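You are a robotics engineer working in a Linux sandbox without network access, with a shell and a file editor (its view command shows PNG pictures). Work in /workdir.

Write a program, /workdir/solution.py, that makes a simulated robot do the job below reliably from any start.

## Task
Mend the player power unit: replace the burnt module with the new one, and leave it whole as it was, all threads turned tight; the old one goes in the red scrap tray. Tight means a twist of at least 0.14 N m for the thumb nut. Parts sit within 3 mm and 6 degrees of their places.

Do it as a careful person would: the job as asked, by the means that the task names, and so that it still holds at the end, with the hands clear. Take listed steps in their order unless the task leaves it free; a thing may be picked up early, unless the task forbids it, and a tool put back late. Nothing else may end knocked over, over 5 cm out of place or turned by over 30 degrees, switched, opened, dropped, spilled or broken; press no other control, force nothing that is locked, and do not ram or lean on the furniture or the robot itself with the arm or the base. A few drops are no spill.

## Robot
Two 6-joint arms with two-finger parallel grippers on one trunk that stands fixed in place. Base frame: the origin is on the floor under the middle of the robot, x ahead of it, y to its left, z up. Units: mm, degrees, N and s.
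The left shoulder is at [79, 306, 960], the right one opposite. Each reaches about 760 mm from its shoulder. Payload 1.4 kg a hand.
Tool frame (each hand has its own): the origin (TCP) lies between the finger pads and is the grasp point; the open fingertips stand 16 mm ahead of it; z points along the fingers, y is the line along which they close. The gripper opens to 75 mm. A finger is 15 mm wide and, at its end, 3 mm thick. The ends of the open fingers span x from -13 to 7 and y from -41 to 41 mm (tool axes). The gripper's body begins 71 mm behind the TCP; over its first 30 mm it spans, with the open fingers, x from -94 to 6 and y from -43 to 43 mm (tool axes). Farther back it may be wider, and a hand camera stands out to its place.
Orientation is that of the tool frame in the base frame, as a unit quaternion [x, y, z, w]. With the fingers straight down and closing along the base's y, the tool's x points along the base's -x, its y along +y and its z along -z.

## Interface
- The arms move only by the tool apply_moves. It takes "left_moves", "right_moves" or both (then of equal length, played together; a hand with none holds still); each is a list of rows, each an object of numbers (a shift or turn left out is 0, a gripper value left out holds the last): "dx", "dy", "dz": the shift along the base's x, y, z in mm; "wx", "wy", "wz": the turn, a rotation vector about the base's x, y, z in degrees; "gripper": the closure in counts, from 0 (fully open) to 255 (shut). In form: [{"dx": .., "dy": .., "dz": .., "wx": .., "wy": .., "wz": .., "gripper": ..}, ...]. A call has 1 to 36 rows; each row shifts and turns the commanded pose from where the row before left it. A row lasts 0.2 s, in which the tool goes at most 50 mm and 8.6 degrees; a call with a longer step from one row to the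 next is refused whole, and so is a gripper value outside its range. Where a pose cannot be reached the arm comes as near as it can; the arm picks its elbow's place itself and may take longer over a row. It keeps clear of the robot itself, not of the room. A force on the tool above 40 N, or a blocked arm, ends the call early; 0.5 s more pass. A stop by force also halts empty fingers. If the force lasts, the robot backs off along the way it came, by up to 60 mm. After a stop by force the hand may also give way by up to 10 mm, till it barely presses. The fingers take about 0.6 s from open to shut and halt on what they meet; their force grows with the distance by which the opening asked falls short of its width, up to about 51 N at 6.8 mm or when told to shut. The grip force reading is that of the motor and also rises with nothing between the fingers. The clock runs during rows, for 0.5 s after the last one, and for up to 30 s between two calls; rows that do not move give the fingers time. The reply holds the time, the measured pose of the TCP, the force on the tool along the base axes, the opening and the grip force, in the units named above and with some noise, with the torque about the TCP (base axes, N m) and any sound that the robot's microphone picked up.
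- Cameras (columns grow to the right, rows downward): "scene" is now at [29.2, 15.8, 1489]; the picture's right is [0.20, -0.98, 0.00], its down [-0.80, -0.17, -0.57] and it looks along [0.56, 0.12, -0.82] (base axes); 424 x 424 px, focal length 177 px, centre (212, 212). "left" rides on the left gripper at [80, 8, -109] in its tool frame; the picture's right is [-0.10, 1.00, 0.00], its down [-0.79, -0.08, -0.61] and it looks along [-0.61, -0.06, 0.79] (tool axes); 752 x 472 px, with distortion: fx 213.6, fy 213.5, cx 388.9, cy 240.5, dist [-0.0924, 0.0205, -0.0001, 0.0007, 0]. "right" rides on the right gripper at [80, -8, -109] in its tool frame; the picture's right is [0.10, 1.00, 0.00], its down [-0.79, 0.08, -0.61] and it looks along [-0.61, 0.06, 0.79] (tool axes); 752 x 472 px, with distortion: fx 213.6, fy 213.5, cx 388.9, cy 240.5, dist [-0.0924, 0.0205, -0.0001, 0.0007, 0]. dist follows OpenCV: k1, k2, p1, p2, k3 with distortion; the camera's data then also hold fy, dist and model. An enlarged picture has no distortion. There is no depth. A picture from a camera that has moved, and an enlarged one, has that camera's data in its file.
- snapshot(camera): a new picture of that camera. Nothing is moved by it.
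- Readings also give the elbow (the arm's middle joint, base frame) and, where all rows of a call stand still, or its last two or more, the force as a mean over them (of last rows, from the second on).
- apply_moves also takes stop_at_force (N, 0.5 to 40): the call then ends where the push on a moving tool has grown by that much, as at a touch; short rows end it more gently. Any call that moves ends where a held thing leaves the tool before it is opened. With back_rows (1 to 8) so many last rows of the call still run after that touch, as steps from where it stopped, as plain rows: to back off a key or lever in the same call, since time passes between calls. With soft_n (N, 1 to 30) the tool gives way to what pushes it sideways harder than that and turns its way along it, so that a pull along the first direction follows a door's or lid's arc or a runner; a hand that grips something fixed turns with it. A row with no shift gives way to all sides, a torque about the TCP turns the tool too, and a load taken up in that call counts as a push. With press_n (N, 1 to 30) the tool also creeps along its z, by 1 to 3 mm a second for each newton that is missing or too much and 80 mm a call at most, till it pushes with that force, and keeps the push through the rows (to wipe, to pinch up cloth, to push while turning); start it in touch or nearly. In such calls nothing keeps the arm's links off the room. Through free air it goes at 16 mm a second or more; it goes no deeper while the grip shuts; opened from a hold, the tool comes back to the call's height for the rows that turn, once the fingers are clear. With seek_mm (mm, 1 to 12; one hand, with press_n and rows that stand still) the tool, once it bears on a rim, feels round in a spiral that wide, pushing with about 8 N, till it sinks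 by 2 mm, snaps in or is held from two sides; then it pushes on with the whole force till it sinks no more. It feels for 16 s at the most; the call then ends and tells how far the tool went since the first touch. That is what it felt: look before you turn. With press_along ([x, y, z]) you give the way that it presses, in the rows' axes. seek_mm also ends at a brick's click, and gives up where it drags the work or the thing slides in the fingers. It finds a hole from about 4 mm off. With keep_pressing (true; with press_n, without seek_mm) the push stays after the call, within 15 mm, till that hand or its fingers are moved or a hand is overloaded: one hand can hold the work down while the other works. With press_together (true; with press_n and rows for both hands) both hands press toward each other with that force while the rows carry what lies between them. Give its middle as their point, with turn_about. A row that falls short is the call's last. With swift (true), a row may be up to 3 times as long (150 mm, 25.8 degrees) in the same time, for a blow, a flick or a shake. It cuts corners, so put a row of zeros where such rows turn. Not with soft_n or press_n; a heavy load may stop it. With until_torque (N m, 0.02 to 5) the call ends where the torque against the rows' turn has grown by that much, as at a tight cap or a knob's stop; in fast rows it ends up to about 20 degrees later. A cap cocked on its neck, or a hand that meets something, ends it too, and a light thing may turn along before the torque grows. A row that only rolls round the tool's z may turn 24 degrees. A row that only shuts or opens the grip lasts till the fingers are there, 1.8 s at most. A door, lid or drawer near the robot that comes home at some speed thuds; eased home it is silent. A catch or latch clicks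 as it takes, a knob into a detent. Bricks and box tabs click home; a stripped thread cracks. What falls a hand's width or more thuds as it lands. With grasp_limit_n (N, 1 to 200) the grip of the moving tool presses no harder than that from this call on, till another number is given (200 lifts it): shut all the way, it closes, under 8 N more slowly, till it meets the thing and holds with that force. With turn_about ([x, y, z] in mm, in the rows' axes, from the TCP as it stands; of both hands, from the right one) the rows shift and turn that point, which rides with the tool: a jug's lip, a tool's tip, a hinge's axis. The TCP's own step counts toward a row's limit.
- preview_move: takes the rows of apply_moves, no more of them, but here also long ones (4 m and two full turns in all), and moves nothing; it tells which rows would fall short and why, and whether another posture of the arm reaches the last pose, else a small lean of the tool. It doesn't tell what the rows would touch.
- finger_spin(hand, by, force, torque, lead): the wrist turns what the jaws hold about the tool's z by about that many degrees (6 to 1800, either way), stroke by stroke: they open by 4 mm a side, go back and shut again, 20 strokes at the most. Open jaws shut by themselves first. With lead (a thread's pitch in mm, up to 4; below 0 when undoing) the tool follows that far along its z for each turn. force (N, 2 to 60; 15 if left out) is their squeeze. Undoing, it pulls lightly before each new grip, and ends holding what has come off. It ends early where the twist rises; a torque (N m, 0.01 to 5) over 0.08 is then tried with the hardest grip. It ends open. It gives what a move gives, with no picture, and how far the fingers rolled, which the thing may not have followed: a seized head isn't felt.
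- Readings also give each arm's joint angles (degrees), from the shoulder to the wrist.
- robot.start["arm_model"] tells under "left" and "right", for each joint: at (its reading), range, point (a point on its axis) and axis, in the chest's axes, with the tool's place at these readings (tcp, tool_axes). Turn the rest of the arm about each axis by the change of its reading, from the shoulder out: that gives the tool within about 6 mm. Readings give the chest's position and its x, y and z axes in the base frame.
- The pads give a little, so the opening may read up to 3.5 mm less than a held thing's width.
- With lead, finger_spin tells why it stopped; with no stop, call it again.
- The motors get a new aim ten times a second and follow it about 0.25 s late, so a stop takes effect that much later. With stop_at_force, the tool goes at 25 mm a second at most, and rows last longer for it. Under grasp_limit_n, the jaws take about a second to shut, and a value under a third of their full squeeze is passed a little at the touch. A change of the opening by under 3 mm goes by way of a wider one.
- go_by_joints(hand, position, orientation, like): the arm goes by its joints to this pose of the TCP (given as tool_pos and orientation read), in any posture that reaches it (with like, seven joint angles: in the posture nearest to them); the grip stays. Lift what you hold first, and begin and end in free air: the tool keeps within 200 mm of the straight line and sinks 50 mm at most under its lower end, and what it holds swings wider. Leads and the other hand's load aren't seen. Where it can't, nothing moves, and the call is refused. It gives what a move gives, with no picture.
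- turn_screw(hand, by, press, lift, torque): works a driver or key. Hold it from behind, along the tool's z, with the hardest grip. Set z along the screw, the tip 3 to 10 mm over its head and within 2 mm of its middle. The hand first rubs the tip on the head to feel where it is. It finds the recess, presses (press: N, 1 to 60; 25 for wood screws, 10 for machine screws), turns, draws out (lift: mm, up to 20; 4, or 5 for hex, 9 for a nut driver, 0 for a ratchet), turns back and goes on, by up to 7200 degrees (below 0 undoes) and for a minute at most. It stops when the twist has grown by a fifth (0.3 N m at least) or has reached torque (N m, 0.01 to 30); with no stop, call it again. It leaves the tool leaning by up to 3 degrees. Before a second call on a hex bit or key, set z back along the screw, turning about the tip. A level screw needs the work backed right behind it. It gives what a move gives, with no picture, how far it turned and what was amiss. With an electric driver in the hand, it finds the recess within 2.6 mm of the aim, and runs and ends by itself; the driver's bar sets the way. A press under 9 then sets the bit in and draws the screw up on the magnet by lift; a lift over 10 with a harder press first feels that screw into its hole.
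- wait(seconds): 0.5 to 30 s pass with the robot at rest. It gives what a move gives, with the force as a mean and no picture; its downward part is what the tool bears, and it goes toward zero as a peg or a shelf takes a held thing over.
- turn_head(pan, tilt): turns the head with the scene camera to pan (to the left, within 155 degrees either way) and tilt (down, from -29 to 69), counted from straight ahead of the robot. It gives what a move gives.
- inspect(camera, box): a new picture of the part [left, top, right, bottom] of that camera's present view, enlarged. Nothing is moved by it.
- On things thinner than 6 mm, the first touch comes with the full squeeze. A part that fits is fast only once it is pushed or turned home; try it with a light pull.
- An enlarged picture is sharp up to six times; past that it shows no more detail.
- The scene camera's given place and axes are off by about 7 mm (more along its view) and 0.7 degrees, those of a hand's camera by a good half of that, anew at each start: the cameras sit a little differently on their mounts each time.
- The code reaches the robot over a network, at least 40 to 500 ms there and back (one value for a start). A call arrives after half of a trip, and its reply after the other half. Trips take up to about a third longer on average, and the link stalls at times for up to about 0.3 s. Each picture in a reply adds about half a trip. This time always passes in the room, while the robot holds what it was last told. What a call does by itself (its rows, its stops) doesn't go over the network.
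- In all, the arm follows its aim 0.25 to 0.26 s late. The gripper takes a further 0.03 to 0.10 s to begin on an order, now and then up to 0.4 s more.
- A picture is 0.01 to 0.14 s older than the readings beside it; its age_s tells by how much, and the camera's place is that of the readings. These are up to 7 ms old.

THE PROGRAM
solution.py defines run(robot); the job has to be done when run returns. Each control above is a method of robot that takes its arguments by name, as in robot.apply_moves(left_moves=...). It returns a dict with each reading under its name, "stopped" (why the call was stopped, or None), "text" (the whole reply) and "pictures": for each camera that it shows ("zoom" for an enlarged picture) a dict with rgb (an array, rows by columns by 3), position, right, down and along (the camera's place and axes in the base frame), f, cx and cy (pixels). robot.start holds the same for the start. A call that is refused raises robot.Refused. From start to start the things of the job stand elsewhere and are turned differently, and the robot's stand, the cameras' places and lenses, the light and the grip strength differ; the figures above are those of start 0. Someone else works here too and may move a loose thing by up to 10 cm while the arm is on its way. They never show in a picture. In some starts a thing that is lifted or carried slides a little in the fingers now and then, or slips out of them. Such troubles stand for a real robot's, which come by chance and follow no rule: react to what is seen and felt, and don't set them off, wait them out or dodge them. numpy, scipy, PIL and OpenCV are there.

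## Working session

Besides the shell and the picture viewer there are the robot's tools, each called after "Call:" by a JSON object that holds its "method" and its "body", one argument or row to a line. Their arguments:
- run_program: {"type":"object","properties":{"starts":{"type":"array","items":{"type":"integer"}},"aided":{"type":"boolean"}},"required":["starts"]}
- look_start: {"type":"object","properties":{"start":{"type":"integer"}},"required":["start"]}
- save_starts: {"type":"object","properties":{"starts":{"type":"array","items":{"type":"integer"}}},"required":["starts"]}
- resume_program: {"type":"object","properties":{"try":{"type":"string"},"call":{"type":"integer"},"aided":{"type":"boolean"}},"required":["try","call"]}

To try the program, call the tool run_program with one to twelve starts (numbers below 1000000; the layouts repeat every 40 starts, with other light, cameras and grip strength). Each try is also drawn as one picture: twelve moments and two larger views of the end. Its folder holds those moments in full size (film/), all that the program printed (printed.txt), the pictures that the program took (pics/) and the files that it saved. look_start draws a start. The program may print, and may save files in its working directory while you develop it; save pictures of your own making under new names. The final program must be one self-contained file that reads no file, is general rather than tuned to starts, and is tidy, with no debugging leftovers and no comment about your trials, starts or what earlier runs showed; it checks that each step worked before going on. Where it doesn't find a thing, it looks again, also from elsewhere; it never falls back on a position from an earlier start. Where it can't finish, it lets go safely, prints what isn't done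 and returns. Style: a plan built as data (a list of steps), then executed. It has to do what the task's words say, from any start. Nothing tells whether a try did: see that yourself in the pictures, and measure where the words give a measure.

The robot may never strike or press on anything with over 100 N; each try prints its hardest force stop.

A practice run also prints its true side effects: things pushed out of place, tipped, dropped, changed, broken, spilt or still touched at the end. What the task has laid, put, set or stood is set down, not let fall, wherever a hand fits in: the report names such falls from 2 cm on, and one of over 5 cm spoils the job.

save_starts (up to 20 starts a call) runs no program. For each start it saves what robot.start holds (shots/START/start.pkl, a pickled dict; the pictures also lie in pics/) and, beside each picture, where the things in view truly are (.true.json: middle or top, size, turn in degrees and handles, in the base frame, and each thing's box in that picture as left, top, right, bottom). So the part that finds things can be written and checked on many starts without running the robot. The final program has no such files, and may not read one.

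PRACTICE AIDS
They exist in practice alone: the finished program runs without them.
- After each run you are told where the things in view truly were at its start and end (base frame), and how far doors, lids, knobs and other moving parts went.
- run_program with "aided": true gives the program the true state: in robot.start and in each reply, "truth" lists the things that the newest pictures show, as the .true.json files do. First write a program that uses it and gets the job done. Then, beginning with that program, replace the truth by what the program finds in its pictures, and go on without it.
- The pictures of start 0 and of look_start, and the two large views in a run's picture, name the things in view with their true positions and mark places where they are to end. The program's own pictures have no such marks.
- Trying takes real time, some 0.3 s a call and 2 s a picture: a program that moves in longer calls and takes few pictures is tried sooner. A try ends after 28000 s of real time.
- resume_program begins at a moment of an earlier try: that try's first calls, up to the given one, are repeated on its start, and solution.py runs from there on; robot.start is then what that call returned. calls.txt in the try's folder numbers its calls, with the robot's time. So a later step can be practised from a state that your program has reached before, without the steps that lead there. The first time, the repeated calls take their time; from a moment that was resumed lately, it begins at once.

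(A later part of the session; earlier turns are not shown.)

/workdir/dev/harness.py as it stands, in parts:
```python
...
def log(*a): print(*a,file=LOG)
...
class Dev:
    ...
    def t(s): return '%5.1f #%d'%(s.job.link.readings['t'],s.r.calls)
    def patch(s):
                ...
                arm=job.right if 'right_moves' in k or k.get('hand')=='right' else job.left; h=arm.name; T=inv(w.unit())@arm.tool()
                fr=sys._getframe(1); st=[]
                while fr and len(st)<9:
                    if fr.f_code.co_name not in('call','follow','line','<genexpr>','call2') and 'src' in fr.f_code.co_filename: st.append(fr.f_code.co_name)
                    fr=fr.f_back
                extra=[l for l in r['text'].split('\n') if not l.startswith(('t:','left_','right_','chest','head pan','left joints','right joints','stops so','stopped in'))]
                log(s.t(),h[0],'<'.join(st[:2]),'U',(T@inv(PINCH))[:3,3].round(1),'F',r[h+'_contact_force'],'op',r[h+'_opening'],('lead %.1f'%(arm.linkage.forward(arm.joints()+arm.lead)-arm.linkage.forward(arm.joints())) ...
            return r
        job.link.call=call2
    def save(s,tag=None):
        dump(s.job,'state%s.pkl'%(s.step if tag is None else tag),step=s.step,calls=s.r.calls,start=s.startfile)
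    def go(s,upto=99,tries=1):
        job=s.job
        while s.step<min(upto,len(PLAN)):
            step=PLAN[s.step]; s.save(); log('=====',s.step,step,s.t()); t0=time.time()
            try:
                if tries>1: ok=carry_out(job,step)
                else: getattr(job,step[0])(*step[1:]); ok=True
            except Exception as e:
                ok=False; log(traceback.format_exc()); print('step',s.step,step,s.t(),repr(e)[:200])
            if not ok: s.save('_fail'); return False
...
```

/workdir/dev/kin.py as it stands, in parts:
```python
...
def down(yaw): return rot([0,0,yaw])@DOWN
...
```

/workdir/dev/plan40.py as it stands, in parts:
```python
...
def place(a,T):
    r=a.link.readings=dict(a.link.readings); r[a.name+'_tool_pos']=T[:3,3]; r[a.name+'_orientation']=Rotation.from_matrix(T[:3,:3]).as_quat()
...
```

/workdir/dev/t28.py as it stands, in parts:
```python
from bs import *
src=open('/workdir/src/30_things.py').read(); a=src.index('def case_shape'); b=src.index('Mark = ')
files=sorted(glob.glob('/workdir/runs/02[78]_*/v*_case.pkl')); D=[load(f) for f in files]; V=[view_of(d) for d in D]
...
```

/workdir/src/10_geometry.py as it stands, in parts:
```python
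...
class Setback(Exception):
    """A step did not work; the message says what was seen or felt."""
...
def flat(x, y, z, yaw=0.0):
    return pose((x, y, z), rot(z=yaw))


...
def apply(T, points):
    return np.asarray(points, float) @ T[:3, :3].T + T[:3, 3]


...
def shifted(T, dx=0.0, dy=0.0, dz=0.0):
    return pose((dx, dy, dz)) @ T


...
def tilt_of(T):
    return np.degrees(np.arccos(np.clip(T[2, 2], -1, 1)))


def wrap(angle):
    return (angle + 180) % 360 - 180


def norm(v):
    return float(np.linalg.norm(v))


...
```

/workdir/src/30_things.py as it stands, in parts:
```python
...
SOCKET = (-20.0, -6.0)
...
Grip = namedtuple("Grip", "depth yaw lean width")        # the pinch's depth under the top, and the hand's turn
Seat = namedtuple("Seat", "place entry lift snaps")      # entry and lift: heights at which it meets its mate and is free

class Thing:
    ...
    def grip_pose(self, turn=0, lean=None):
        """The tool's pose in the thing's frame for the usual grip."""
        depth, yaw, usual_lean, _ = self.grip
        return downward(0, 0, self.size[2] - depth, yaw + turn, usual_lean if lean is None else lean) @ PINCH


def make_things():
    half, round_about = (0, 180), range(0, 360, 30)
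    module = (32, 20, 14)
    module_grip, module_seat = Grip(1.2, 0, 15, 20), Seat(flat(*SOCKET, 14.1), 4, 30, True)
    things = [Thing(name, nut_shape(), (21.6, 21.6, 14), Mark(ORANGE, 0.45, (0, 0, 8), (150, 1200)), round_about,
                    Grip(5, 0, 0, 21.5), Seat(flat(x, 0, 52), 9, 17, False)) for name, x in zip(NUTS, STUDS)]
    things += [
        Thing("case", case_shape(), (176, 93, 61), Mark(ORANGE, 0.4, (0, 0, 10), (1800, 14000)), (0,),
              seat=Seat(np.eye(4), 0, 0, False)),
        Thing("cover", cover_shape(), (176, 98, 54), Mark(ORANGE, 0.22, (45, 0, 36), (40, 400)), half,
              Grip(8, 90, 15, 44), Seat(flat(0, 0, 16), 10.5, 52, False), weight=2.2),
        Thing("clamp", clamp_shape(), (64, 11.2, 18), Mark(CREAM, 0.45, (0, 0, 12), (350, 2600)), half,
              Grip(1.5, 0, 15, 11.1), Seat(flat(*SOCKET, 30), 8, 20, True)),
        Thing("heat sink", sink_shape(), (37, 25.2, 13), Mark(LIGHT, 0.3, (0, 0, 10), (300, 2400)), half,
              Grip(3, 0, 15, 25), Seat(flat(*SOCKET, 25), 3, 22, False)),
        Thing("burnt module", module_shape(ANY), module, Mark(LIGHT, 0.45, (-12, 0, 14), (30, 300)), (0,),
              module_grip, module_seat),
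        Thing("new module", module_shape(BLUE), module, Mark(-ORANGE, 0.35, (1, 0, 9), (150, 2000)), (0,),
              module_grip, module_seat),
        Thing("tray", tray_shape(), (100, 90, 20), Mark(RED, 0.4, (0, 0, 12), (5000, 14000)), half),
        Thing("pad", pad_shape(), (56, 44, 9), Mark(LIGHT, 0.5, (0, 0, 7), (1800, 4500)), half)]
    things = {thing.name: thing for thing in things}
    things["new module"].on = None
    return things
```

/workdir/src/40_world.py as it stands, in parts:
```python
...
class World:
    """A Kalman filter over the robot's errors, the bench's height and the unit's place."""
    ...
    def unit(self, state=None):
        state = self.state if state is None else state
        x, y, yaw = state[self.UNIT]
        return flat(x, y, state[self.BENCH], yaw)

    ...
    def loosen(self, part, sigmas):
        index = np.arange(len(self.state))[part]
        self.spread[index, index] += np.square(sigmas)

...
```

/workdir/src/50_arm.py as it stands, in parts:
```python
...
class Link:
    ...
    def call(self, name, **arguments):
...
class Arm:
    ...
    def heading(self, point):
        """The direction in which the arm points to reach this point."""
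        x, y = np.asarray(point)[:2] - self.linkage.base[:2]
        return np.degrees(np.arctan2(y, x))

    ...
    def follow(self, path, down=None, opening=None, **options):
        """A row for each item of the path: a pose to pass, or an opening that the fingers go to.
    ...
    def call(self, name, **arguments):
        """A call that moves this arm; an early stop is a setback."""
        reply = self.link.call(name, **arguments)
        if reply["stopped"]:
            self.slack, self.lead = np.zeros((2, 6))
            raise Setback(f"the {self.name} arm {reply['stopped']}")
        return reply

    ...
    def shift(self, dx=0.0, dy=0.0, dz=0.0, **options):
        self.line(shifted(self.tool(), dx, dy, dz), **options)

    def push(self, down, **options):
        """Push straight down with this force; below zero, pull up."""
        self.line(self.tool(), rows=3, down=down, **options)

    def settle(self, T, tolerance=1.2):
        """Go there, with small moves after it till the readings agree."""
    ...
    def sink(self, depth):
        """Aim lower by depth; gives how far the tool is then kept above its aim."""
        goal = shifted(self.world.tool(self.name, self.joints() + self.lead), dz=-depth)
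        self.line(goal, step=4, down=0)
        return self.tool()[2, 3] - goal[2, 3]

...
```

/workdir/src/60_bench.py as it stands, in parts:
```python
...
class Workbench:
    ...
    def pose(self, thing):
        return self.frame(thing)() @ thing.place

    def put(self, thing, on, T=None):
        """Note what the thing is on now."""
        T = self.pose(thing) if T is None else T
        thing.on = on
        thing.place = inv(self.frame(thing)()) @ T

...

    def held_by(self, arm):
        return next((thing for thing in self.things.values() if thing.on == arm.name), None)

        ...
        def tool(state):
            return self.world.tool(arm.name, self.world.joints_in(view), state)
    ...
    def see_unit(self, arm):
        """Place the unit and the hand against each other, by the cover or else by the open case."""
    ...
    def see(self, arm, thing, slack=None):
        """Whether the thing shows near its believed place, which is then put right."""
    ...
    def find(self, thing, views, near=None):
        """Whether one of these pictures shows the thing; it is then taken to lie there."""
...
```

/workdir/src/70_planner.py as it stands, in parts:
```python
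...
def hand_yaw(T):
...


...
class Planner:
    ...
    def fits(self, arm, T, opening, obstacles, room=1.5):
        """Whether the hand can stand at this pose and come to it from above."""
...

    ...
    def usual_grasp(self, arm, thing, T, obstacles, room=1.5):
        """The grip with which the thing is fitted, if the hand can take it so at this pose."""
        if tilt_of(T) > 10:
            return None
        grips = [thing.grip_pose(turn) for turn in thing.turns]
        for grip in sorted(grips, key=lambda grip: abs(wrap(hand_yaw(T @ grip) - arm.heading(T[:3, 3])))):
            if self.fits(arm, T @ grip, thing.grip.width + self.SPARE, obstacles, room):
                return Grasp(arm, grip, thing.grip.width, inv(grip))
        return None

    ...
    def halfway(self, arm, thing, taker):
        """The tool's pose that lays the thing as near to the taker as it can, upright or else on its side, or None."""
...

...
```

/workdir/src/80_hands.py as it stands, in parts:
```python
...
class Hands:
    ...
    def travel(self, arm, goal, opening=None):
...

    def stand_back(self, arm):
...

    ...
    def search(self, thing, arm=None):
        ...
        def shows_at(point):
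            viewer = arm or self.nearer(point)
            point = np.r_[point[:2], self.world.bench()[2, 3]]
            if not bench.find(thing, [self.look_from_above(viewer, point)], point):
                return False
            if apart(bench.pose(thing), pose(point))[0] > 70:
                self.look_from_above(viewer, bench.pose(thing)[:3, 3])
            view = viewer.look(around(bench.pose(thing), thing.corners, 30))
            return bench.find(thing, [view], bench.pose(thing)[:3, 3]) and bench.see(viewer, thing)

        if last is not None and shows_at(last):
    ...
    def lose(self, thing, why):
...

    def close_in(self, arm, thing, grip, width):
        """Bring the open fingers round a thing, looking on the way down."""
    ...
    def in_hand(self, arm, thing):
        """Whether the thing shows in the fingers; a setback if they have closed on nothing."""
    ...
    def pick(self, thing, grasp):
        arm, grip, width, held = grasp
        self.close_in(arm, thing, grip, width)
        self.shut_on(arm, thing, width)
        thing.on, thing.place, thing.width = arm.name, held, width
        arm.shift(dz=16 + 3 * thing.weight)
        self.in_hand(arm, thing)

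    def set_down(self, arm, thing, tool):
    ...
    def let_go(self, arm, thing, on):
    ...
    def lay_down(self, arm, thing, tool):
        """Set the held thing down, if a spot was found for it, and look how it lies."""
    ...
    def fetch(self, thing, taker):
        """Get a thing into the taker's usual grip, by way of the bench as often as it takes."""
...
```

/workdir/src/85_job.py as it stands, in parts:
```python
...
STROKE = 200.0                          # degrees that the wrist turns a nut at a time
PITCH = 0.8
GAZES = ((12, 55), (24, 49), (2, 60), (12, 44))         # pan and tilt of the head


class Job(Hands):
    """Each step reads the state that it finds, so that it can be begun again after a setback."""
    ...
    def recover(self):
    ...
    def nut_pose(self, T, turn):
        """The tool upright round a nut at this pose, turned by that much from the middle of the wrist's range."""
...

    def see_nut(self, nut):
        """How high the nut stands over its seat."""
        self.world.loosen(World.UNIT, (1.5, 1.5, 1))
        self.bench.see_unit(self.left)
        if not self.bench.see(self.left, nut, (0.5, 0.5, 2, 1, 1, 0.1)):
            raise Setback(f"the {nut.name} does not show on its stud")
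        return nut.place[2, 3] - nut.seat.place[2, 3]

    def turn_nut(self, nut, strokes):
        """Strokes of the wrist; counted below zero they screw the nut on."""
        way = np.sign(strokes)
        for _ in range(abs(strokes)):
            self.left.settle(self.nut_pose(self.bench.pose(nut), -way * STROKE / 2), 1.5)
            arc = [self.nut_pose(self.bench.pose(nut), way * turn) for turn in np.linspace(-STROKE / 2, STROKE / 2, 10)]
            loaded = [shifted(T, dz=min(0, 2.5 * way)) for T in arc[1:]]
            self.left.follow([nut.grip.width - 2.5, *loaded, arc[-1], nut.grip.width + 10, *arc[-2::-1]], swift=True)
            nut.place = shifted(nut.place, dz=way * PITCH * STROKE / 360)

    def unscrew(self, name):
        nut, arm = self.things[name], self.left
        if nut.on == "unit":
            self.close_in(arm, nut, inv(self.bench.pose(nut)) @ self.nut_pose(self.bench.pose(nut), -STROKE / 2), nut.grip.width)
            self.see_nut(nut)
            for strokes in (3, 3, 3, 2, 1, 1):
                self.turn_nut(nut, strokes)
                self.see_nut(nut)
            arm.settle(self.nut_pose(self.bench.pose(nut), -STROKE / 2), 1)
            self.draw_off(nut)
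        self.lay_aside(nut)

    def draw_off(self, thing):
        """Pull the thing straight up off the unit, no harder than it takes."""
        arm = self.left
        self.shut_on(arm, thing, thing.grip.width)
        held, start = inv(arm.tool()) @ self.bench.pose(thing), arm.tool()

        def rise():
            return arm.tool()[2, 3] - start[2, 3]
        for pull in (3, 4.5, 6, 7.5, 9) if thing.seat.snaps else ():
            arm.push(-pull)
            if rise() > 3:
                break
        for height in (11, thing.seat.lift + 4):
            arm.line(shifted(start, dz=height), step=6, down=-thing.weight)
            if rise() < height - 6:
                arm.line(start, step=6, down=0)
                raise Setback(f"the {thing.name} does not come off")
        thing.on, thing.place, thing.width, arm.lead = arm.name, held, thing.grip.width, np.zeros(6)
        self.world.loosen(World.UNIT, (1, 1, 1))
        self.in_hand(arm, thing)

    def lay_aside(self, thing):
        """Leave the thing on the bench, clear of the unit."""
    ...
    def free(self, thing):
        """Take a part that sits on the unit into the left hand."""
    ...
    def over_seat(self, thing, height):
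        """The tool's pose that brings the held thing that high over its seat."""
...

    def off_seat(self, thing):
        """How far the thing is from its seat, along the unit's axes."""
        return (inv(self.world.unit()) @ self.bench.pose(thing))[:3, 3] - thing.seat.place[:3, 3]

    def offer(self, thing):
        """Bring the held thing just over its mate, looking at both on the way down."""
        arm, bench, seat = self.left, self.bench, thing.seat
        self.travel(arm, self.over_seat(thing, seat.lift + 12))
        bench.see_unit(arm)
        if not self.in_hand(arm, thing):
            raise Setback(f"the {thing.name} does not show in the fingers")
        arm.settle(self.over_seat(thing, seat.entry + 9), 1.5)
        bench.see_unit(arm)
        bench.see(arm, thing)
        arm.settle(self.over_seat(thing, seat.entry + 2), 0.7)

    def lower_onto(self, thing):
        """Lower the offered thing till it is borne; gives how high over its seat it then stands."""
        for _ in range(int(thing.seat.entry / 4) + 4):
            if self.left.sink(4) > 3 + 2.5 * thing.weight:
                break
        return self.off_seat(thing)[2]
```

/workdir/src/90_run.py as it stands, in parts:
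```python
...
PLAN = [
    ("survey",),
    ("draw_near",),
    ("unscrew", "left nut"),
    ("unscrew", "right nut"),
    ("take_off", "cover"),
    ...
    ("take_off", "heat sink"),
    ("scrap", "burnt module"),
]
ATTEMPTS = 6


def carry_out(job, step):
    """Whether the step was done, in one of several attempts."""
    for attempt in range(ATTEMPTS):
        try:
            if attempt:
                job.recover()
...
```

View /workdir/v.png

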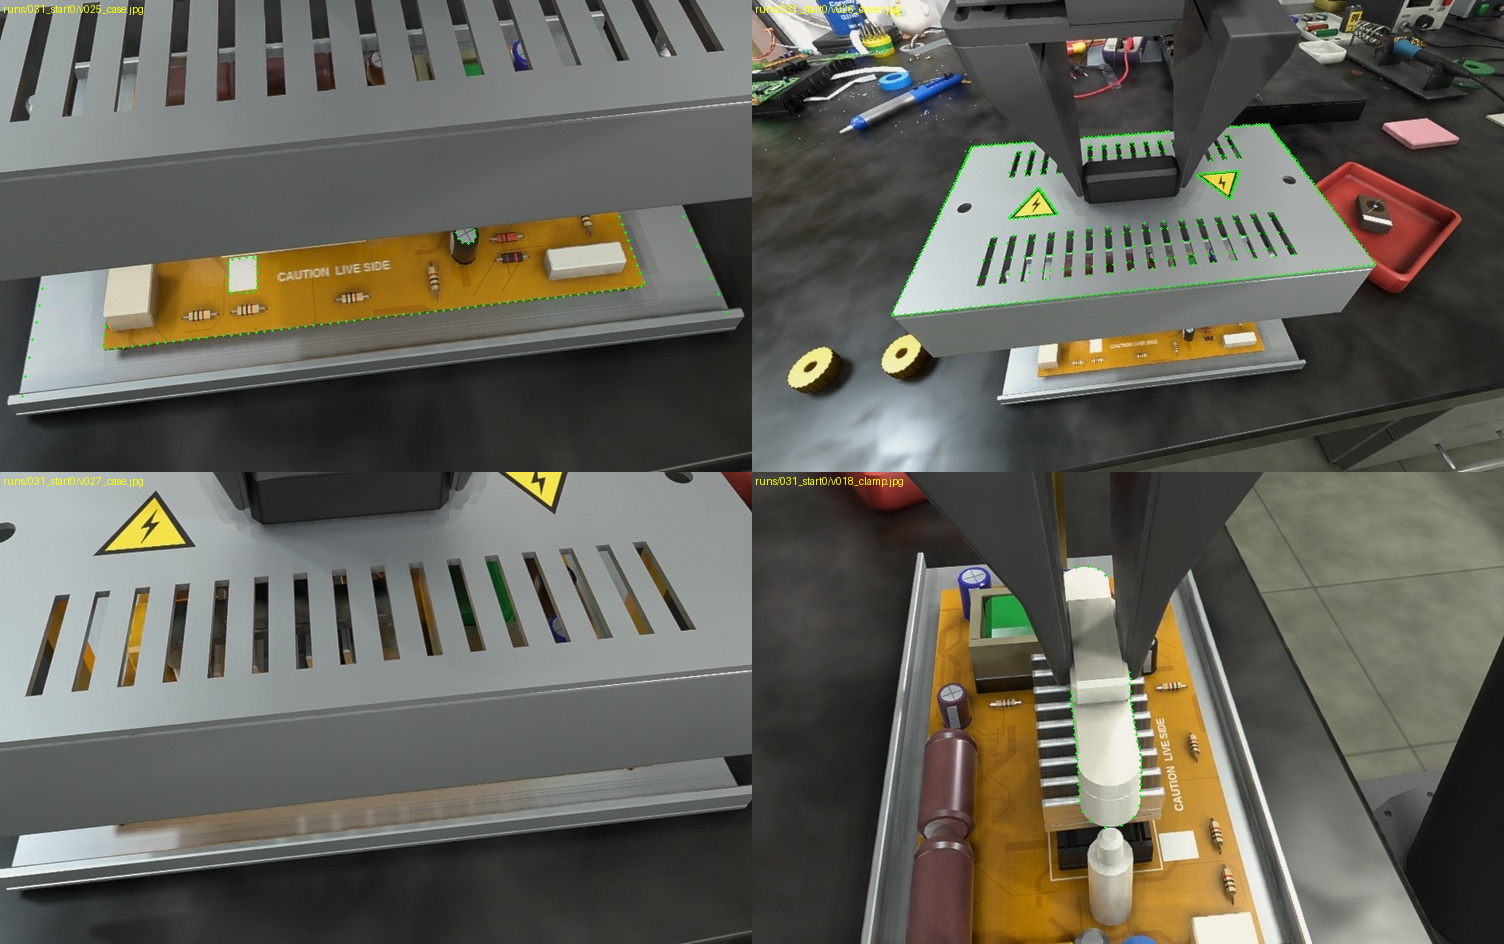

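```bash
cd /workdir; python3 - <<'E'
import re
def sub(f,a,b,n=1):
    s=open(f).read(); assert s.count(a)>=1,(f,a); open(f,'w').write(s.replace(a,b) if n==0 else s.replace(a,b,n))
f='src/30_things.py'
sub(f,'''Seat = namedtuple("Seat", "place entry lift snaps")      # entry and lift: heights at which it meets its mate and is free''',
'''Seat = namedtuple("Seat", "place rest entry lift snaps")  # heights at which it lies loose, meets its mate and is free''')
sub(f,'Seat(flat(*SOCKET, 14.1), 4, 30, True)','Seat(flat(*SOCKET, 14.1), 1.5, 4, 30, True)')
sub(f,'Seat(flat(x, 0, 52), 9, 17, False)','Seat(flat(x, 0, 52), 5, 9, 17, False)')
sub(f,'Seat(np.eye(4), 0, 0, False)','Seat(np.eye(4), 0, 0, 0, False)')
sub(f,'Seat(flat(0, 0, 16), 10.5, 52, False)','Seat(flat(0, 0, 16), 0, 10.5, 52, False)')
sub(f,'Seat(flat(*SOCKET, 30), 8, 20, True)','Seat(flat(*SOCKET, 30), 2.5, 8, 20, True)')
sub(f,'Seat(flat(*SOCKET, 25), 3, 22, False)','Seat(flat(*SOCKET, 25), 0, 3, 22, False)')
f='src/70_planner.py'
sub(f,'''        grips = [thing.grip_pose(turn) for turn in thing.turns]
        for grip in sorted(grips, key=lambda grip: abs(wrap(hand_yaw(T @ grip) - arm.heading(T[:3, 3])))):
''','''        as_before, *others = (thing.grip_pose(turn) for turn in thing.turns)
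        others.sort(key=lambda grip: abs(wrap(hand_yaw(T @ grip) - arm.heading(T[:3, 3]))))
        for grip in (as_before, *others):
''')
f='src/60_bench.py'
sub(f,'''    def held_by(self, arm):''','''    def off_seat(self, thing):
        """How far the thing is from its seat, along the unit's axes."""
        return (inv(self.world.unit()) @ self.pose(thing))[:3, 3] - thing.seat.place[:3, 3]

    def on_seat(self, thing, height):
        """Whether it is taken to lie level on its mate, less than this far up."""
        *aside, up = self.off_seat(thing)
        return norm(aside) < 3 and -3 < up < height and tilt_of(self.pose(thing)) < 4

    def held_by(self, arm):''')
f='src/80_hands.py'
sub(f,'''            return bench.find(thing, [view], bench.pose(thing)[:3, 3]) and bench.see(viewer, thing)
''','''            found = bench.find(thing, [view], bench.pose(thing)[:3, 3]) and bench.see(viewer, thing)
            if found and thing.seat and bench.on_seat(thing, thing.seat.entry):
                bench.put(thing, "unit")
                raise Setback(f"the {thing.name} lies on its seat")
            return found
''')
sub(f,'''        thing.on, thing.place, thing.width = arm.name, held, width
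        arm.shift(dz=16 + 3 * thing.weight)
        self.in_hand(arm, thing)
''','''        start = arm.tool()
        arm.shift(dz=16 + 3 * thing.weight)
        if arm.tool()[2, 3] < start[2, 3] + 4:
            arm.shift(dz=-14)
            self.lose(thing, "does not come up")
        thing.on, thing.place, thing.width = arm.name, held, width
        self.in_hand(arm, thing)
''')
f='src/85_job.py'
s=open(f).read()
i=s.index('    def see_nut'); j=s.index('    def turn_nut')
s=s[:i]+'''    def see_nut(self, nut):
        """How high the nut stands over its seat."""
        self.world.loosen(World.UNIT, (1.5, 1.5, 1))
        self.bench.see_unit(self.left)
        if not any(self.bench.see(self.left, nut, slack) for slack in ((0.5, 0.5, 2, 1, 1, 0.1), (1, 1, 4, 3, 3, 0.1))):
            self.lose(nut, "does not show on its stud")
        height = self.bench.off_seat(nut)[2]
        nut.place = shifted(nut.seat.place, dz=height)
        return height

    def go_to_nut(self, nut, turn):
        T = self.bench.pose(nut)
        self.close_in(self.left, nut, inv(T) @ self.nut_pose(T, turn), nut.grip.width)

'''+s[j:]
s=s.replace('way * PITCH * STROKE / 360','way * STROKE_RISE')
s=s.replace('PITCH = 0.8\n','PITCH = 0.8\nSTROKE_RISE = PITCH * STROKE / 360\nTIGHT = 0.2                             # N m\n')
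i=s.index('    def unscrew'); j=s.index('    def draw_off')
s=s[:i]+'''    def unscrew(self, name):
        nut, arm = self.things[name], self.left
        if nut.on == "unit":
            self.go_to_nut(nut, -STROKE / 2)
            for _ in range(7):
                near_end = self.see_nut(nut) > nut.seat.rest - 1.2
                self.turn_nut(nut, 3)
                if near_end:
                    break
            self.see_nut(nut)
            arm.settle(self.nut_pose(self.bench.pose(nut), -STROKE / 2), 1)
            self.draw_off(nut)
        self.lay_aside(nut)

'''+s[j:]
i=s.index('    def off_seat')
s=s[:i]+'''    def offer(self, thing):
        """Bring the held thing just over its mate, looking at both on the way down."""
        arm, bench, seat = self.left, self.bench, thing.seat
        self.travel(arm, self.over_seat(thing, seat.lift + 12))
        bench.see_unit(arm)
        if not self.in_hand(arm, thing):
            raise Setback(f"the {thing.name} does not show in the fingers")
        arm.settle(self.over_seat(thing, seat.entry + 9), 1.5)
        if thing.name != "cover":       # it hides the case from here on
            bench.see_unit(arm)
        self.in_hand(arm, thing)
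        arm.settle(self.over_seat(thing, seat.entry + 2), 0.7)

    def rub_in(self, thing):
        """Circle the held thing on its mate under a light load, so that it drops in where it fits."""
        middle = self.over_seat(thing, self.bench.off_seat(thing)[2])
        spiral = [rot(z=angle) @ (4 * np.sin(np.radians(angle / 4)), 0, 0) for angle in range(0, 721, 30)]
        self.left.push(2)
        self.left.follow([shifted(middle, *offset) for offset in spiral], down=2)

    def mate(self, thing):
        """Get the thing into the left hand and lower it onto its mate till it is borne there."""
        arm, seat = self.left, thing.seat
        self.fetch(thing, arm)
        self.stand_back(self.right)
        self.offer(thing)
        self.link.heard = ""
        for _ in range(int(seat.entry / 4) + 4):
            if arm.sink(4) > 3 + 2.5 * thing.weight:
                break
        if self.bench.off_seat(thing)[2] > seat.rest + 1:
            self.rub_in(thing)
        height = self.bench.off_seat(thing)[2]
        if height > (seat.rest + seat.entry) / 2 + 0.5:
            raise Setback(f"the {thing.name} stands {height:.1f} mm over its seat")

    def press_home(self, thing):
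        """Press till it snaps, and try it with a pull that is lighter than the unit."""
        for force in (3, 6, 9, 12, 15):
            self.left.push(force)
            if "snap" in self.link.heard:
                break
        self.left.push(-2)
        if self.bench.off_seat(thing)[2] > 3:
            raise Setback(f"the {thing.name} is not fast")

    def fit(self, name):
        thing, arm, bench = self.things[name], self.left, self.bench
        if thing.on == "unit":
            self.free(thing)
        self.mate(thing)
        if thing.seat.snaps:
            self.press_home(thing)
        arm.push(0.5 + thing.weight)
        self.let_go(arm, thing, "unit")
        if name != "cover":
            bench.see_unit(arm)
        if not bench.see(arm, thing, (2, 2, 2, 3, 3, 3)):
            self.lose(thing, "does not show on its seat")
        if not bench.on_seat(thing, max(2, thing.seat.entry / 2)):
            raise Setback(f"the {name} does not lie flat on its seat")
        thing.place = thing.seat.place
        bench.see_unit(arm)

    def screw_on(self, name):
        nut, arm = self.things[name], self.left
        if nut.on == "unit":
            self.go_to_nut(nut, STROKE / 2)
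        else:
            self.mate(nut)
            arm.push(0.5)
            self.bench.put(nut, "unit", self.world.unit() @ shifted(nut.seat.place, dz=nut.seat.rest))
            arm.grip(nut.grip.width + 10)
        for _ in range(8):
            strokes = min(3, int((self.see_nut(nut) - 1.1) / STROKE_RISE))
            if strokes < 1:
                return self.tighten(nut)
            self.turn_nut(nut, -strokes)
        arm.settle(self.nut_pose(self.bench.pose(nut), STROKE / 2), 1)
        self.draw_off(nut)
        raise Setback(f"the {name} does not take the thread")

    def tighten(self, nut):
        arm = self.left
        for _ in range(3):
            arm.settle(self.nut_pose(self.bench.pose(nut), 0), 1)
            reply = self.link.call("finger_spin", hand="left", by=900, lead=PITCH, torque=TIGHT, force=20)
            arm.slack = np.zeros(6)
            if self.see_nut(nut) < 0.8 and "twist" in reply["text"]:
                return arm.shift(dz=Planner.HOVER)
        raise Setback(f"the {nut.name} does not turn tight")

    def stand_clear(self):
        for arm in (self.right, self.left):
            self.stand_back(arm)

    def give_up(self):
        """Set down whatever is still held."""
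        self.recover()
        for arm in (self.left, self.right):
            thing = self.bench.held_by(arm)
            if thing:
                self.lay_down(arm, thing, self.planner.halfway(arm, thing, arm))
        self.stand_clear()
'''
open(f,'w').write(s)
f='src/90_run.py'
sub(f,'''    ("scrap", "burnt module"),
''','''    ("scrap", "burnt module"),
    ("fit", "new module"),
    ("fit", "heat sink"),
    ("fit", "clamp"),
    ("fit", "cover"),
    ("screw_on", "right nut"),
    ("screw_on", "left nut"),
    ("put_back",),
    ("stand_clear",),
''')
open(f,'a').write('''

def run(robot):
    job = Job(robot)
    for index, step in enumerate(PLAN):
        if not carry_out(job, step):
            carry_out(job, ("give_up",))
            print("Not done:", "; ".join(" ".join(step) for step in PLAN[index:]))
            return
    print("The power unit is mended.")
''')
E
cat > build.sh <<'E'
#!/bin/sh
# final program from the sources
cd /workdir; cat src/[0-9]*.py > solution.py; python3 -c "import ast;ast.parse(open('solution.py').read())" && wc solution.py
E
cat > stub.sh <<'E'
#!/bin/sh
# dev stub; $1 = state pkl to resume from
cd /workdir; R=None; [ -n "$1" ] && R="'/workdir/$1'"
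cat > solution.py <<F
import sys; sys.path.insert(0,'/workdir/dev')
from harness import *
def run(robot): Dev(robot,$R).go(upto=${2:-99},tries=2)
F
E
chmod +x build.sh stub.sh; ./build.sh; ./stub.sh; python3 - <<'E'
import re
f='/workdir/dev/harness.py'; s=open(f).read()
s=s.replace("""        job.link.call=call2
""","""        job.link.call=call2
        osf=b.off_seat
        def os2(thing):
            v=osf(thing); fr=sys._getframe(1); log('      off',thing.name,fr.f_code.co_name,v.round(2),'tilt %.1f'%tilt_of(b.pose(thing)),s.true(thing)); return v
        b.off_seat=os2
    TRUE={'clamp':'heat sink clamp','case':'power unit case'}
    def true(s,thing):
        tr={t['name']:t for t in s.r.truth or []}; c=tr.get('power unit case')
        if not c: return ''
        U=inv(flat(*c['centre'][:2],750,c['yaw'])); key=s.TRUE.get(thing.name,thing.name); key='nut' if 'nut' in key else key
        return [(apply(U,t['centre']).round(0).tolist(),t.get('tilt')) for n,t in tr.items() if n==key or (key in n and key!='heat sink')]
""")
open(f,'w').write(s)
E
cd /tmp && python3 -c "
import sys; sys.path.insert(0,'/workdir/dev')
from harness import *
print(PLAN)"; cat /workdir/dev/plan40.py | head -50
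```

```text
 1937 11108 93405 solution.py
[('survey',), ('draw_near',), ('unscrew', 'left nut'), ('unscrew', 'right nut'), ('take_off', 'cover'), ('take_off', 'clamp'), ('take_off', 'heat sink'), ('scrap', 'burnt module'), ('fit', 'new module'), ('fit', 'heat sink'), ('fit', 'clamp'), ('fit', 'cover'), ('screw_on', 'right nut'), ('screw_on', 'left nut'), ('put_back',), ('stand_clear',)]
"""offline check of the planner on the true layouts"""
from core import *
from lay import layout
import sys
class Fake:
    Refused=Exception
    def __init__(s,st): s.start=st
def setup(s):
    st=load(f'/workdir/shots/{s}/start.pkl'); job=Job(Fake(st)); b=job.bench; tr=layout(s); c=tr['power unit case']
    job.world.state[World.UNIT]=*c['centre'][:2],c['yaw']; b.unit_found=True
    p=np.array(tr['parts pad']['centre'][:2] if 'parts pad' in tr else (665,-55)); p0=np.array([round((p[0]-15)/50)*50+15,round((p[1]+5)/50)*50-5])
    b.edge=p0[0]-225; b.leaflet=flat(p0[0]-183,p0[1]-108,0)
    for n,k in (('tray','scrap tray'),('pad','parts pad'),('new module','new module')):
        if k in tr:
            t=tr[k]; th=job.things[n]; R=rot(z=t['yaw'])@rot(x=t['tilt'] if t['tilt']>45 else 0,y=t['tilt'] if t['tilt']<45 else 0); b.put(th,'bench',pose(np.array(t['centre'])-R@th.middle,R))
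    for a in (job.left,job.right): place(a,REST[a.name])
    return job
def place(a,T):
    r=a.link.readings=dict(a.link.readings); r[a.name+'_tool_pos']=T[:3,3]; r[a.name+'_orientation']=Rotation.from_matrix(T[:3,:3]).as_quat()
def setunit(job,T): job.world.state[World.UNIT]=*T[:2,3],yaw_of(T)
if __name__=='__main__':
  for s in map(int,sys.argv[1:] or range(40)):
    job=setup(s); P=job.planner; L=job.left; t0=time.time(); U0=job.world.unit(); out=[]
    try:
        way=P.working_place(); U=way[-1]; setunit(job,U); out.append('%s -> %s %.0f'%(U0[:2,3].round(0),U[:2,3].round(0),yaw_of(U))); x,y=U[:2,3]
        near = {"cover": (x + 20, y + 330), "clamp": (x + 70, y + 160), "heat sink": (x + 70, y + 210)}
        for n in NUTS+('cover','clamp','heat sink'):
            t=job.things[n]; t.on='left'; t.place=inv(t.grip_pose(lean=25 if n in('clamp','heat sink') else None)); t.width=t.grip.width
            tool=P.parking(L,t,L,near.get(n,(x-10,y+160)))
            if tool is None: out.append('NONE'); t.on=None; continue
            job.bench.put(t,'bench',tool@t.place)
        t=job.things['burnt module']; t.on='left'; t.place=inv(t.grip_pose(lean=25)); t.width=20; tool=P.tray_spot(L,t); out=[]
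        out.append('tray '+('NONE' if tool is None else '%.0f'%lean_of(tool))); t.on=None
        m=job.things['new module']; m.seen_by='left'
        job.stand_back=lambda a:place(a,REST[a.name])
        def pick(th,g):
            T=job.bench.pose(th)@g.grip; out.append('| %s pick w%d l%.0f'%(g.arm.name[0],g.width,lean_of(T))); P.route(g.arm,shifted(T,dz=32),g.width+14); place(g.arm,shifted(T,dz=16)); th.on,th.place,th.width=g.arm.name,g.held,g.width
        def lay(a,th,tool):
            if tool is None: raise Setback('no spot')
            P.route(a,shifted(tool,dz=18),th.width); T=tool@th.place; R=min(RESTS,key=lambda R:-(R[2]@T[2,:3])); ax=np.abs(T[2,:3]).argmax(); v=T[:3,ax]*np.sign(T[2,ax]); c=np.cross(v,UP)
            T=turned(T,rot(*(np.degrees(np.arcsin(norm(c)))*c/(norm(c)+1e-9))),apply(T,th.middle)); T=shifted(T,dz=750-lowest(th,T))
            job.bench.put(th,'bench',T); place(a,shifted(tool,dz=36)); out.append('put %s l%.0f'%(T[:2,3].round(0).astype(int),lean_of(tool)))
        job.pick,job.lay_down=pick,lay; job.fetch(m,L)
    except Setback as e: out.append(str(e))
    print(s,int(job.bench.edge),*out,'%.1fs'%(time.time()-t0))
```

Call:
{"method": "run_program", "body": {
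  "starts": [0,2,3,7],
  "aided": true
}}

```text
start 0: the program ran to its end; ended at 2084 s after 597 calls; force stops 0; side effects: pu cover is still touched; pu nut0 is still touched; picture: runs/032_start0/film.png
truly, at the start (base frame, mm): power unit case middle [528.0, 250.0, 780.0], turned -125.0 degrees; vented cover middle [528.0, 250.0, 793.0], turned -125.0 degrees; new module middle [508.0, -144.0, 757.0], turned 54.0 degrees; thumb nut middle [572.0, 314.0, 809.0], turned -125.0 degrees; thumb nut middle [484.0, 185.0, 809.0], turned -125.0 degrees; red scrap tray top [507.0, 42.0, 754.0], turned 117.0 degrees; scrap tray middle [507.0, 42.0, 760.0], turned 117.0 degrees; parts pad middle [615.0, -105.0, 754.0], turned -90.0 degrees
truly, at the end (base frame, mm): power unit case middle [457.0, 242.0, 780.0], turned -96.0 degrees; vented cover middle [458.0, 243.0, 793.0], turned -96.0 degrees; new module middle [453.0, 262.0, 771.0], turned -97.0 degrees; thumb nut middle [465.0, 319.0, 809.0], turned 0.0 degrees; thumb nut middle [449.0, 164.0, 809.0], turned -95.0 degrees; burnt module middle [511.0, 39.0, 761.0], turned -29.0 degrees; red scrap tray top [508.0, 41.0, 754.0], turned 117.0 degrees; scrap tray middle [508.0, 41.0, 760.0], turned 117.0 degrees; power unit leaflet middle [539.0, -425.0, 883.0], turned -90.0 degrees; desoldering pump middle [820.0, 528.0, 759.0], turned -34.0 degrees; tweezers leg middle [864.0, 359.0, 755.0], turned to -0.0 degrees (shut 0.0, open 4.0); steel rule middle [861.0, 228.0, 751.0], turned -172.0 degrees; player front panel middle [822.0, 122.0, 789.0], turned -5.0 degrees; red test probe middle [896.0, 304.0, 755.0], turned -155.0 degrees; large cross screwdriver middle [774.0, 76.0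, 795.0], turned -178.0 degrees; black test probe middle [902.0, 285.0, 755.0], turned -155.0 degrees
truly, parts that move: tweezers leg turns from 0 (shut) to 4 (open) degrees: -0 at the start, -0 to -0 on the way, -0 at the end; meter dial turns from 0 (shut) to 180 (open) degrees: 90 at the start, 90 to 90 on the way, 90 at the end; pump release button slides from 0 (shut) to 2 (open) mm: -0 at the start, -0 to -0 on the way, -0 at the end; pump plunger slides from 0 (shut) to 36 (open) mm: -0 at the start, -0 to -0 on the way, -0 at the end; narrow ribbon cable turns from -12 (shut) to 80 (open) degrees: 2 at the start, 2 to 2 on the way, 2 at the end; top grey drawer unit drawer slides from 0 (shut) to 455 (open) mm: 0 at the start, 0 to 0 on the way, 0 at the end
screw_on left nut: the left arm stopped in row 7 (left hand): the held thing left the tool; the commanded pose is now the measured one
screw_on left nut: the left nut does not turn tight
screw_on left nut: the left nut does not turn tight
screw_on left nut: the left nut does not turn tight
screw_on left nut: the left nut does not turn tight
screw_on left nut: the left nut does not turn tight

start 2: the program ran to its end; ended at 1425 s after 685 calls; force stops 0; side effects: none; picture: runs/032_start2/film.png
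truly, at the start (base frame, mm): power unit case middle [440.0, -10.0, 780.0], turned -77.0 degrees; vented cover middle [440.0, -9.0, 793.0], turned -77.0 degrees; new module middle [483.0, -153.0, 757.0], turned -136.0 degrees; thumb nut middle [422.0, 66.0, 809.0], turned -77.0 degrees; thumb nut middle [458.0, -85.0, 809.0], turned -77.0 degrees; red scrap tray top [390.0, -225.0, 754.0], turned -90.0 degrees; scrap tray middle [390.0, -225.0, 760.0], turned -90.0 degrees; parts pad middle [515.0, -205.0, 754.0], turned -90.0 degrees; power unit leaflet middle [406.0, -509.0, 883.0], turned -90.0 degrees
truly, at the end (base frame, mm): power unit case middle [437.0, 7.0, 780.0], turned -75.0 degrees; heat sink middle [427.0, 25.0, 781.0], turned -76.0 degrees; vented cover middle [438.0, 7.0, 793.0], turned -75.0 degrees; new module middle [426.0, 25.0, 771.0], turned -76.0 degrees; heat sink clamp middle [426.0, 25.0, 789.0], turned -75.0 degrees; thumb nut middle [417.0, 82.0, 809.0], turned -69.0 degrees; thumb nut middle [458.0, -68.0, 809.0], turned -63.0 degrees; burnt module middle [381.0, -226.0, 761.0], turned 12.0 degrees; red scrap tray top [390.0, -225.0, 754.0], turned -90.0 degrees; power unit leaflet middle [406.0, -509.0, 883.0], turned -90.0 degrees; scrap tray middle [390.0, -225.0, 760.0], turned -90.0 degrees; parts pad middle [515.0, -205.0, 754.0], turned -90.0 degrees
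truly, parts that move: narrow ribbon cable turns from -12 (shut) to 80 (open) degrees: 2 at the start, 2 to 2 on the way, 2 at the end; wide ribbon cable turns from -12 (shut) to 80 (open) degrees: -0 at the start, -0 to -0 on the way, -0 at the end; pump release button slides from 0 (shut) to 2 (open) mm: -0 at the start, -0 to -0 on the way, -0 at the end; pump plunger slides from 0 (shut) to 36 (open) mm: -0 at the start, -0 to -0 on the way, -0 at the end; tweezers leg turns from 0 (shut) to 4 (open) degrees: -0 at the start, -0 to -0 on the way, -0 at the end
fit cover: the cover does not show where it lay
fit cover: the cover has slipped out of the fingers
fit cover: the left arm stopped in row 1 (left hand): the held thing left the tool; the commanded pose is now the measured one
put_back: the power unit has not come along
put_back: the power unit has not come along
put_back: the power unit has not come along
reached step 16 1425.2 #685

start 3: the program ran to its end; ended at 1261 s after 622 calls; force stops 0; side effects: none; picture: runs/032_start3/film.png
truly, at the start (base frame, mm): power unit case middle [471.0, 64.0, 780.0], turned -81.0 degrees; heat sink middle [462.0, 83.0, 781.0], turned -81.0 degrees; vented cover middle [471.0, 64.0, 793.0], turned -81.0 degrees; new module middle [590.0, 48.0, 757.0], turned -103.0 degrees; thumb nut middle [459.0, 141.0, 809.0], turned -81.0 degrees; thumb nut middle [483.0, -13.0, 809.0], turned -81.0 degrees; red scrap tray top [490.0, -125.0, 754.0], turned -90.0 degrees; scrap tray middle [490.0, -125.0, 760.0], turned -90.0 degrees; power unit leaflet middle [520.0, -417.0, 883.0], turned -89.0 degrees; parts pad middle [615.0, -105.0, 754.0], turned -90.0 degrees
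truly, at the end (base frame, mm): power unit case middle [470.0, 79.0, 780.0], turned -80.0 degrees; heat sink middle [461.0, 97.0, 781.0], turned -80.0 degrees; vented cover middle [469.0, 78.0, 793.0], turned -80.0 degrees; new module middle [461.0, 98.0, 771.0], turned -80.0 degrees; heat sink clamp middle [461.0, 98.0, 789.0], turned -80.0 degrees; thumb nut middle [457.0, 156.0, 809.0], turned -35.0 degrees; thumb nut middle [483.0, 2.0, 809.0], turned -80.0 degrees; burnt module middle [478.0, -117.0, 761.0], turned -64.0 degrees; red scrap tray top [492.0, -127.0, 754.0], turned -90.0 degrees; power unit leaflet middle [523.0, -416.0, 883.0], turned -90.0 degrees; scrap tray middle [492.0, -127.0, 760.0], turned -90.0 degrees
truly, parts that move: pump release button slides from 0 (shut) to 2 (open) mm: -0 at the start, -0 to -0 on the way, -0 at the end; pump plunger slides from 0 (shut) to 36 (open) mm: -0 at the start, -0 to -0 on the way, -0 at the end; narrow ribbon cable turns from -12 (shut) to 80 (open) degrees: 2 at the start, 2 to 2 on the way, 2 at the end; tweezers leg turns from 0 (shut) to 4 (open) degrees: -0 at the start, -0 to -0 on the way, -0 at the end; wide ribbon cable turns from -12 (shut) to 80 (open) degrees: -0 at the start, -0 to -0 on the way, -0 at the end
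screw_on left nut: the left nut does not show on its stud
screw_on left nut: the left nut does not show where it lay
put_back: the power unit has not come along
reached step 16 1260.7 #622

start 7: the program ran to its end; ended at 1391 s after 687 calls; force stops 0; side effects: none; picture: runs/032_start7/film.png
truly, at the start (base frame, mm): power unit case middle [486.0, 68.0, 780.0], turned -108.0 degrees; heat sink middle [486.0, 88.0, 781.0], turned -108.0 degrees; vented cover middle [486.0, 68.0, 793.0], turned -108.0 degrees; new module middle [600.0, 120.0, 757.0], turned 178.0 degrees; thumb nut middle [510.0, 142.0, 809.0], turned -108.0 degrees; thumb nut middle [462.0, -7.0, 809.0], turned -108.0 degrees; red scrap tray top [490.0, -125.0, 754.0], turned -90.0 degrees; scrap tray middle [490.0, -125.0, 760.0], turned -90.0 degrees; parts pad middle [615.0, -105.0, 754.0], turned -90.0 degrees; power unit leaflet middle [535.0, -421.0, 883.0], turned -91.0 degrees
truly, at the end (base frame, mm): power unit case middle [484.0, 81.0, 780.0], turned -107.0 degrees; heat sink middle [484.0, 102.0, 781.0], turned -108.0 degrees; vented cover middle [484.0, 82.0, 793.0], turned -107.0 degrees; new module middle [484.0, 102.0, 771.0], turned -108.0 degrees; heat sink clamp middle [484.0, 102.0, 789.0], turned -107.0 degrees; thumb nut middle [506.0, 156.0, 809.0], turned 156.0 degrees; thumb nut middle [461.0, 6.0, 809.0], turned -148.0 degrees; burnt module middle [487.0, -112.0, 761.0], turned 22.0 degrees; red scrap tray top [490.0, -125.0, 754.0], turned -90.0 degrees; power unit leaflet middle [535.0, -421.0, 883.0], turned -91.0 degrees; scrap tray middle [490.0, -125.0, 760.0], turned -90.0 degrees
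truly, parts that move: pump release button slides from 0 (shut) to 2 (open) mm: -0 at the start, -0 to -0 on the way, -0 at the end; pump plunger slides from 0 (shut) to 36 (open) mm: -0 at the start, -0 to -0 on the way, -0 at the end; narrow ribbon cable turns from -12 (shut) to 80 (open) degrees: 2 at the start, 2 to 2 on the way, 2 at the end; tweezers leg turns from 0 (shut) to 4 (open) degrees: -0 at the start, -0 to -0 on the way, -0 at the end
scrap burnt module: the burnt module does not show where it lay
screw_on right nut: the right nut does not show on its stud
reached step 16 1391.1 #687
```

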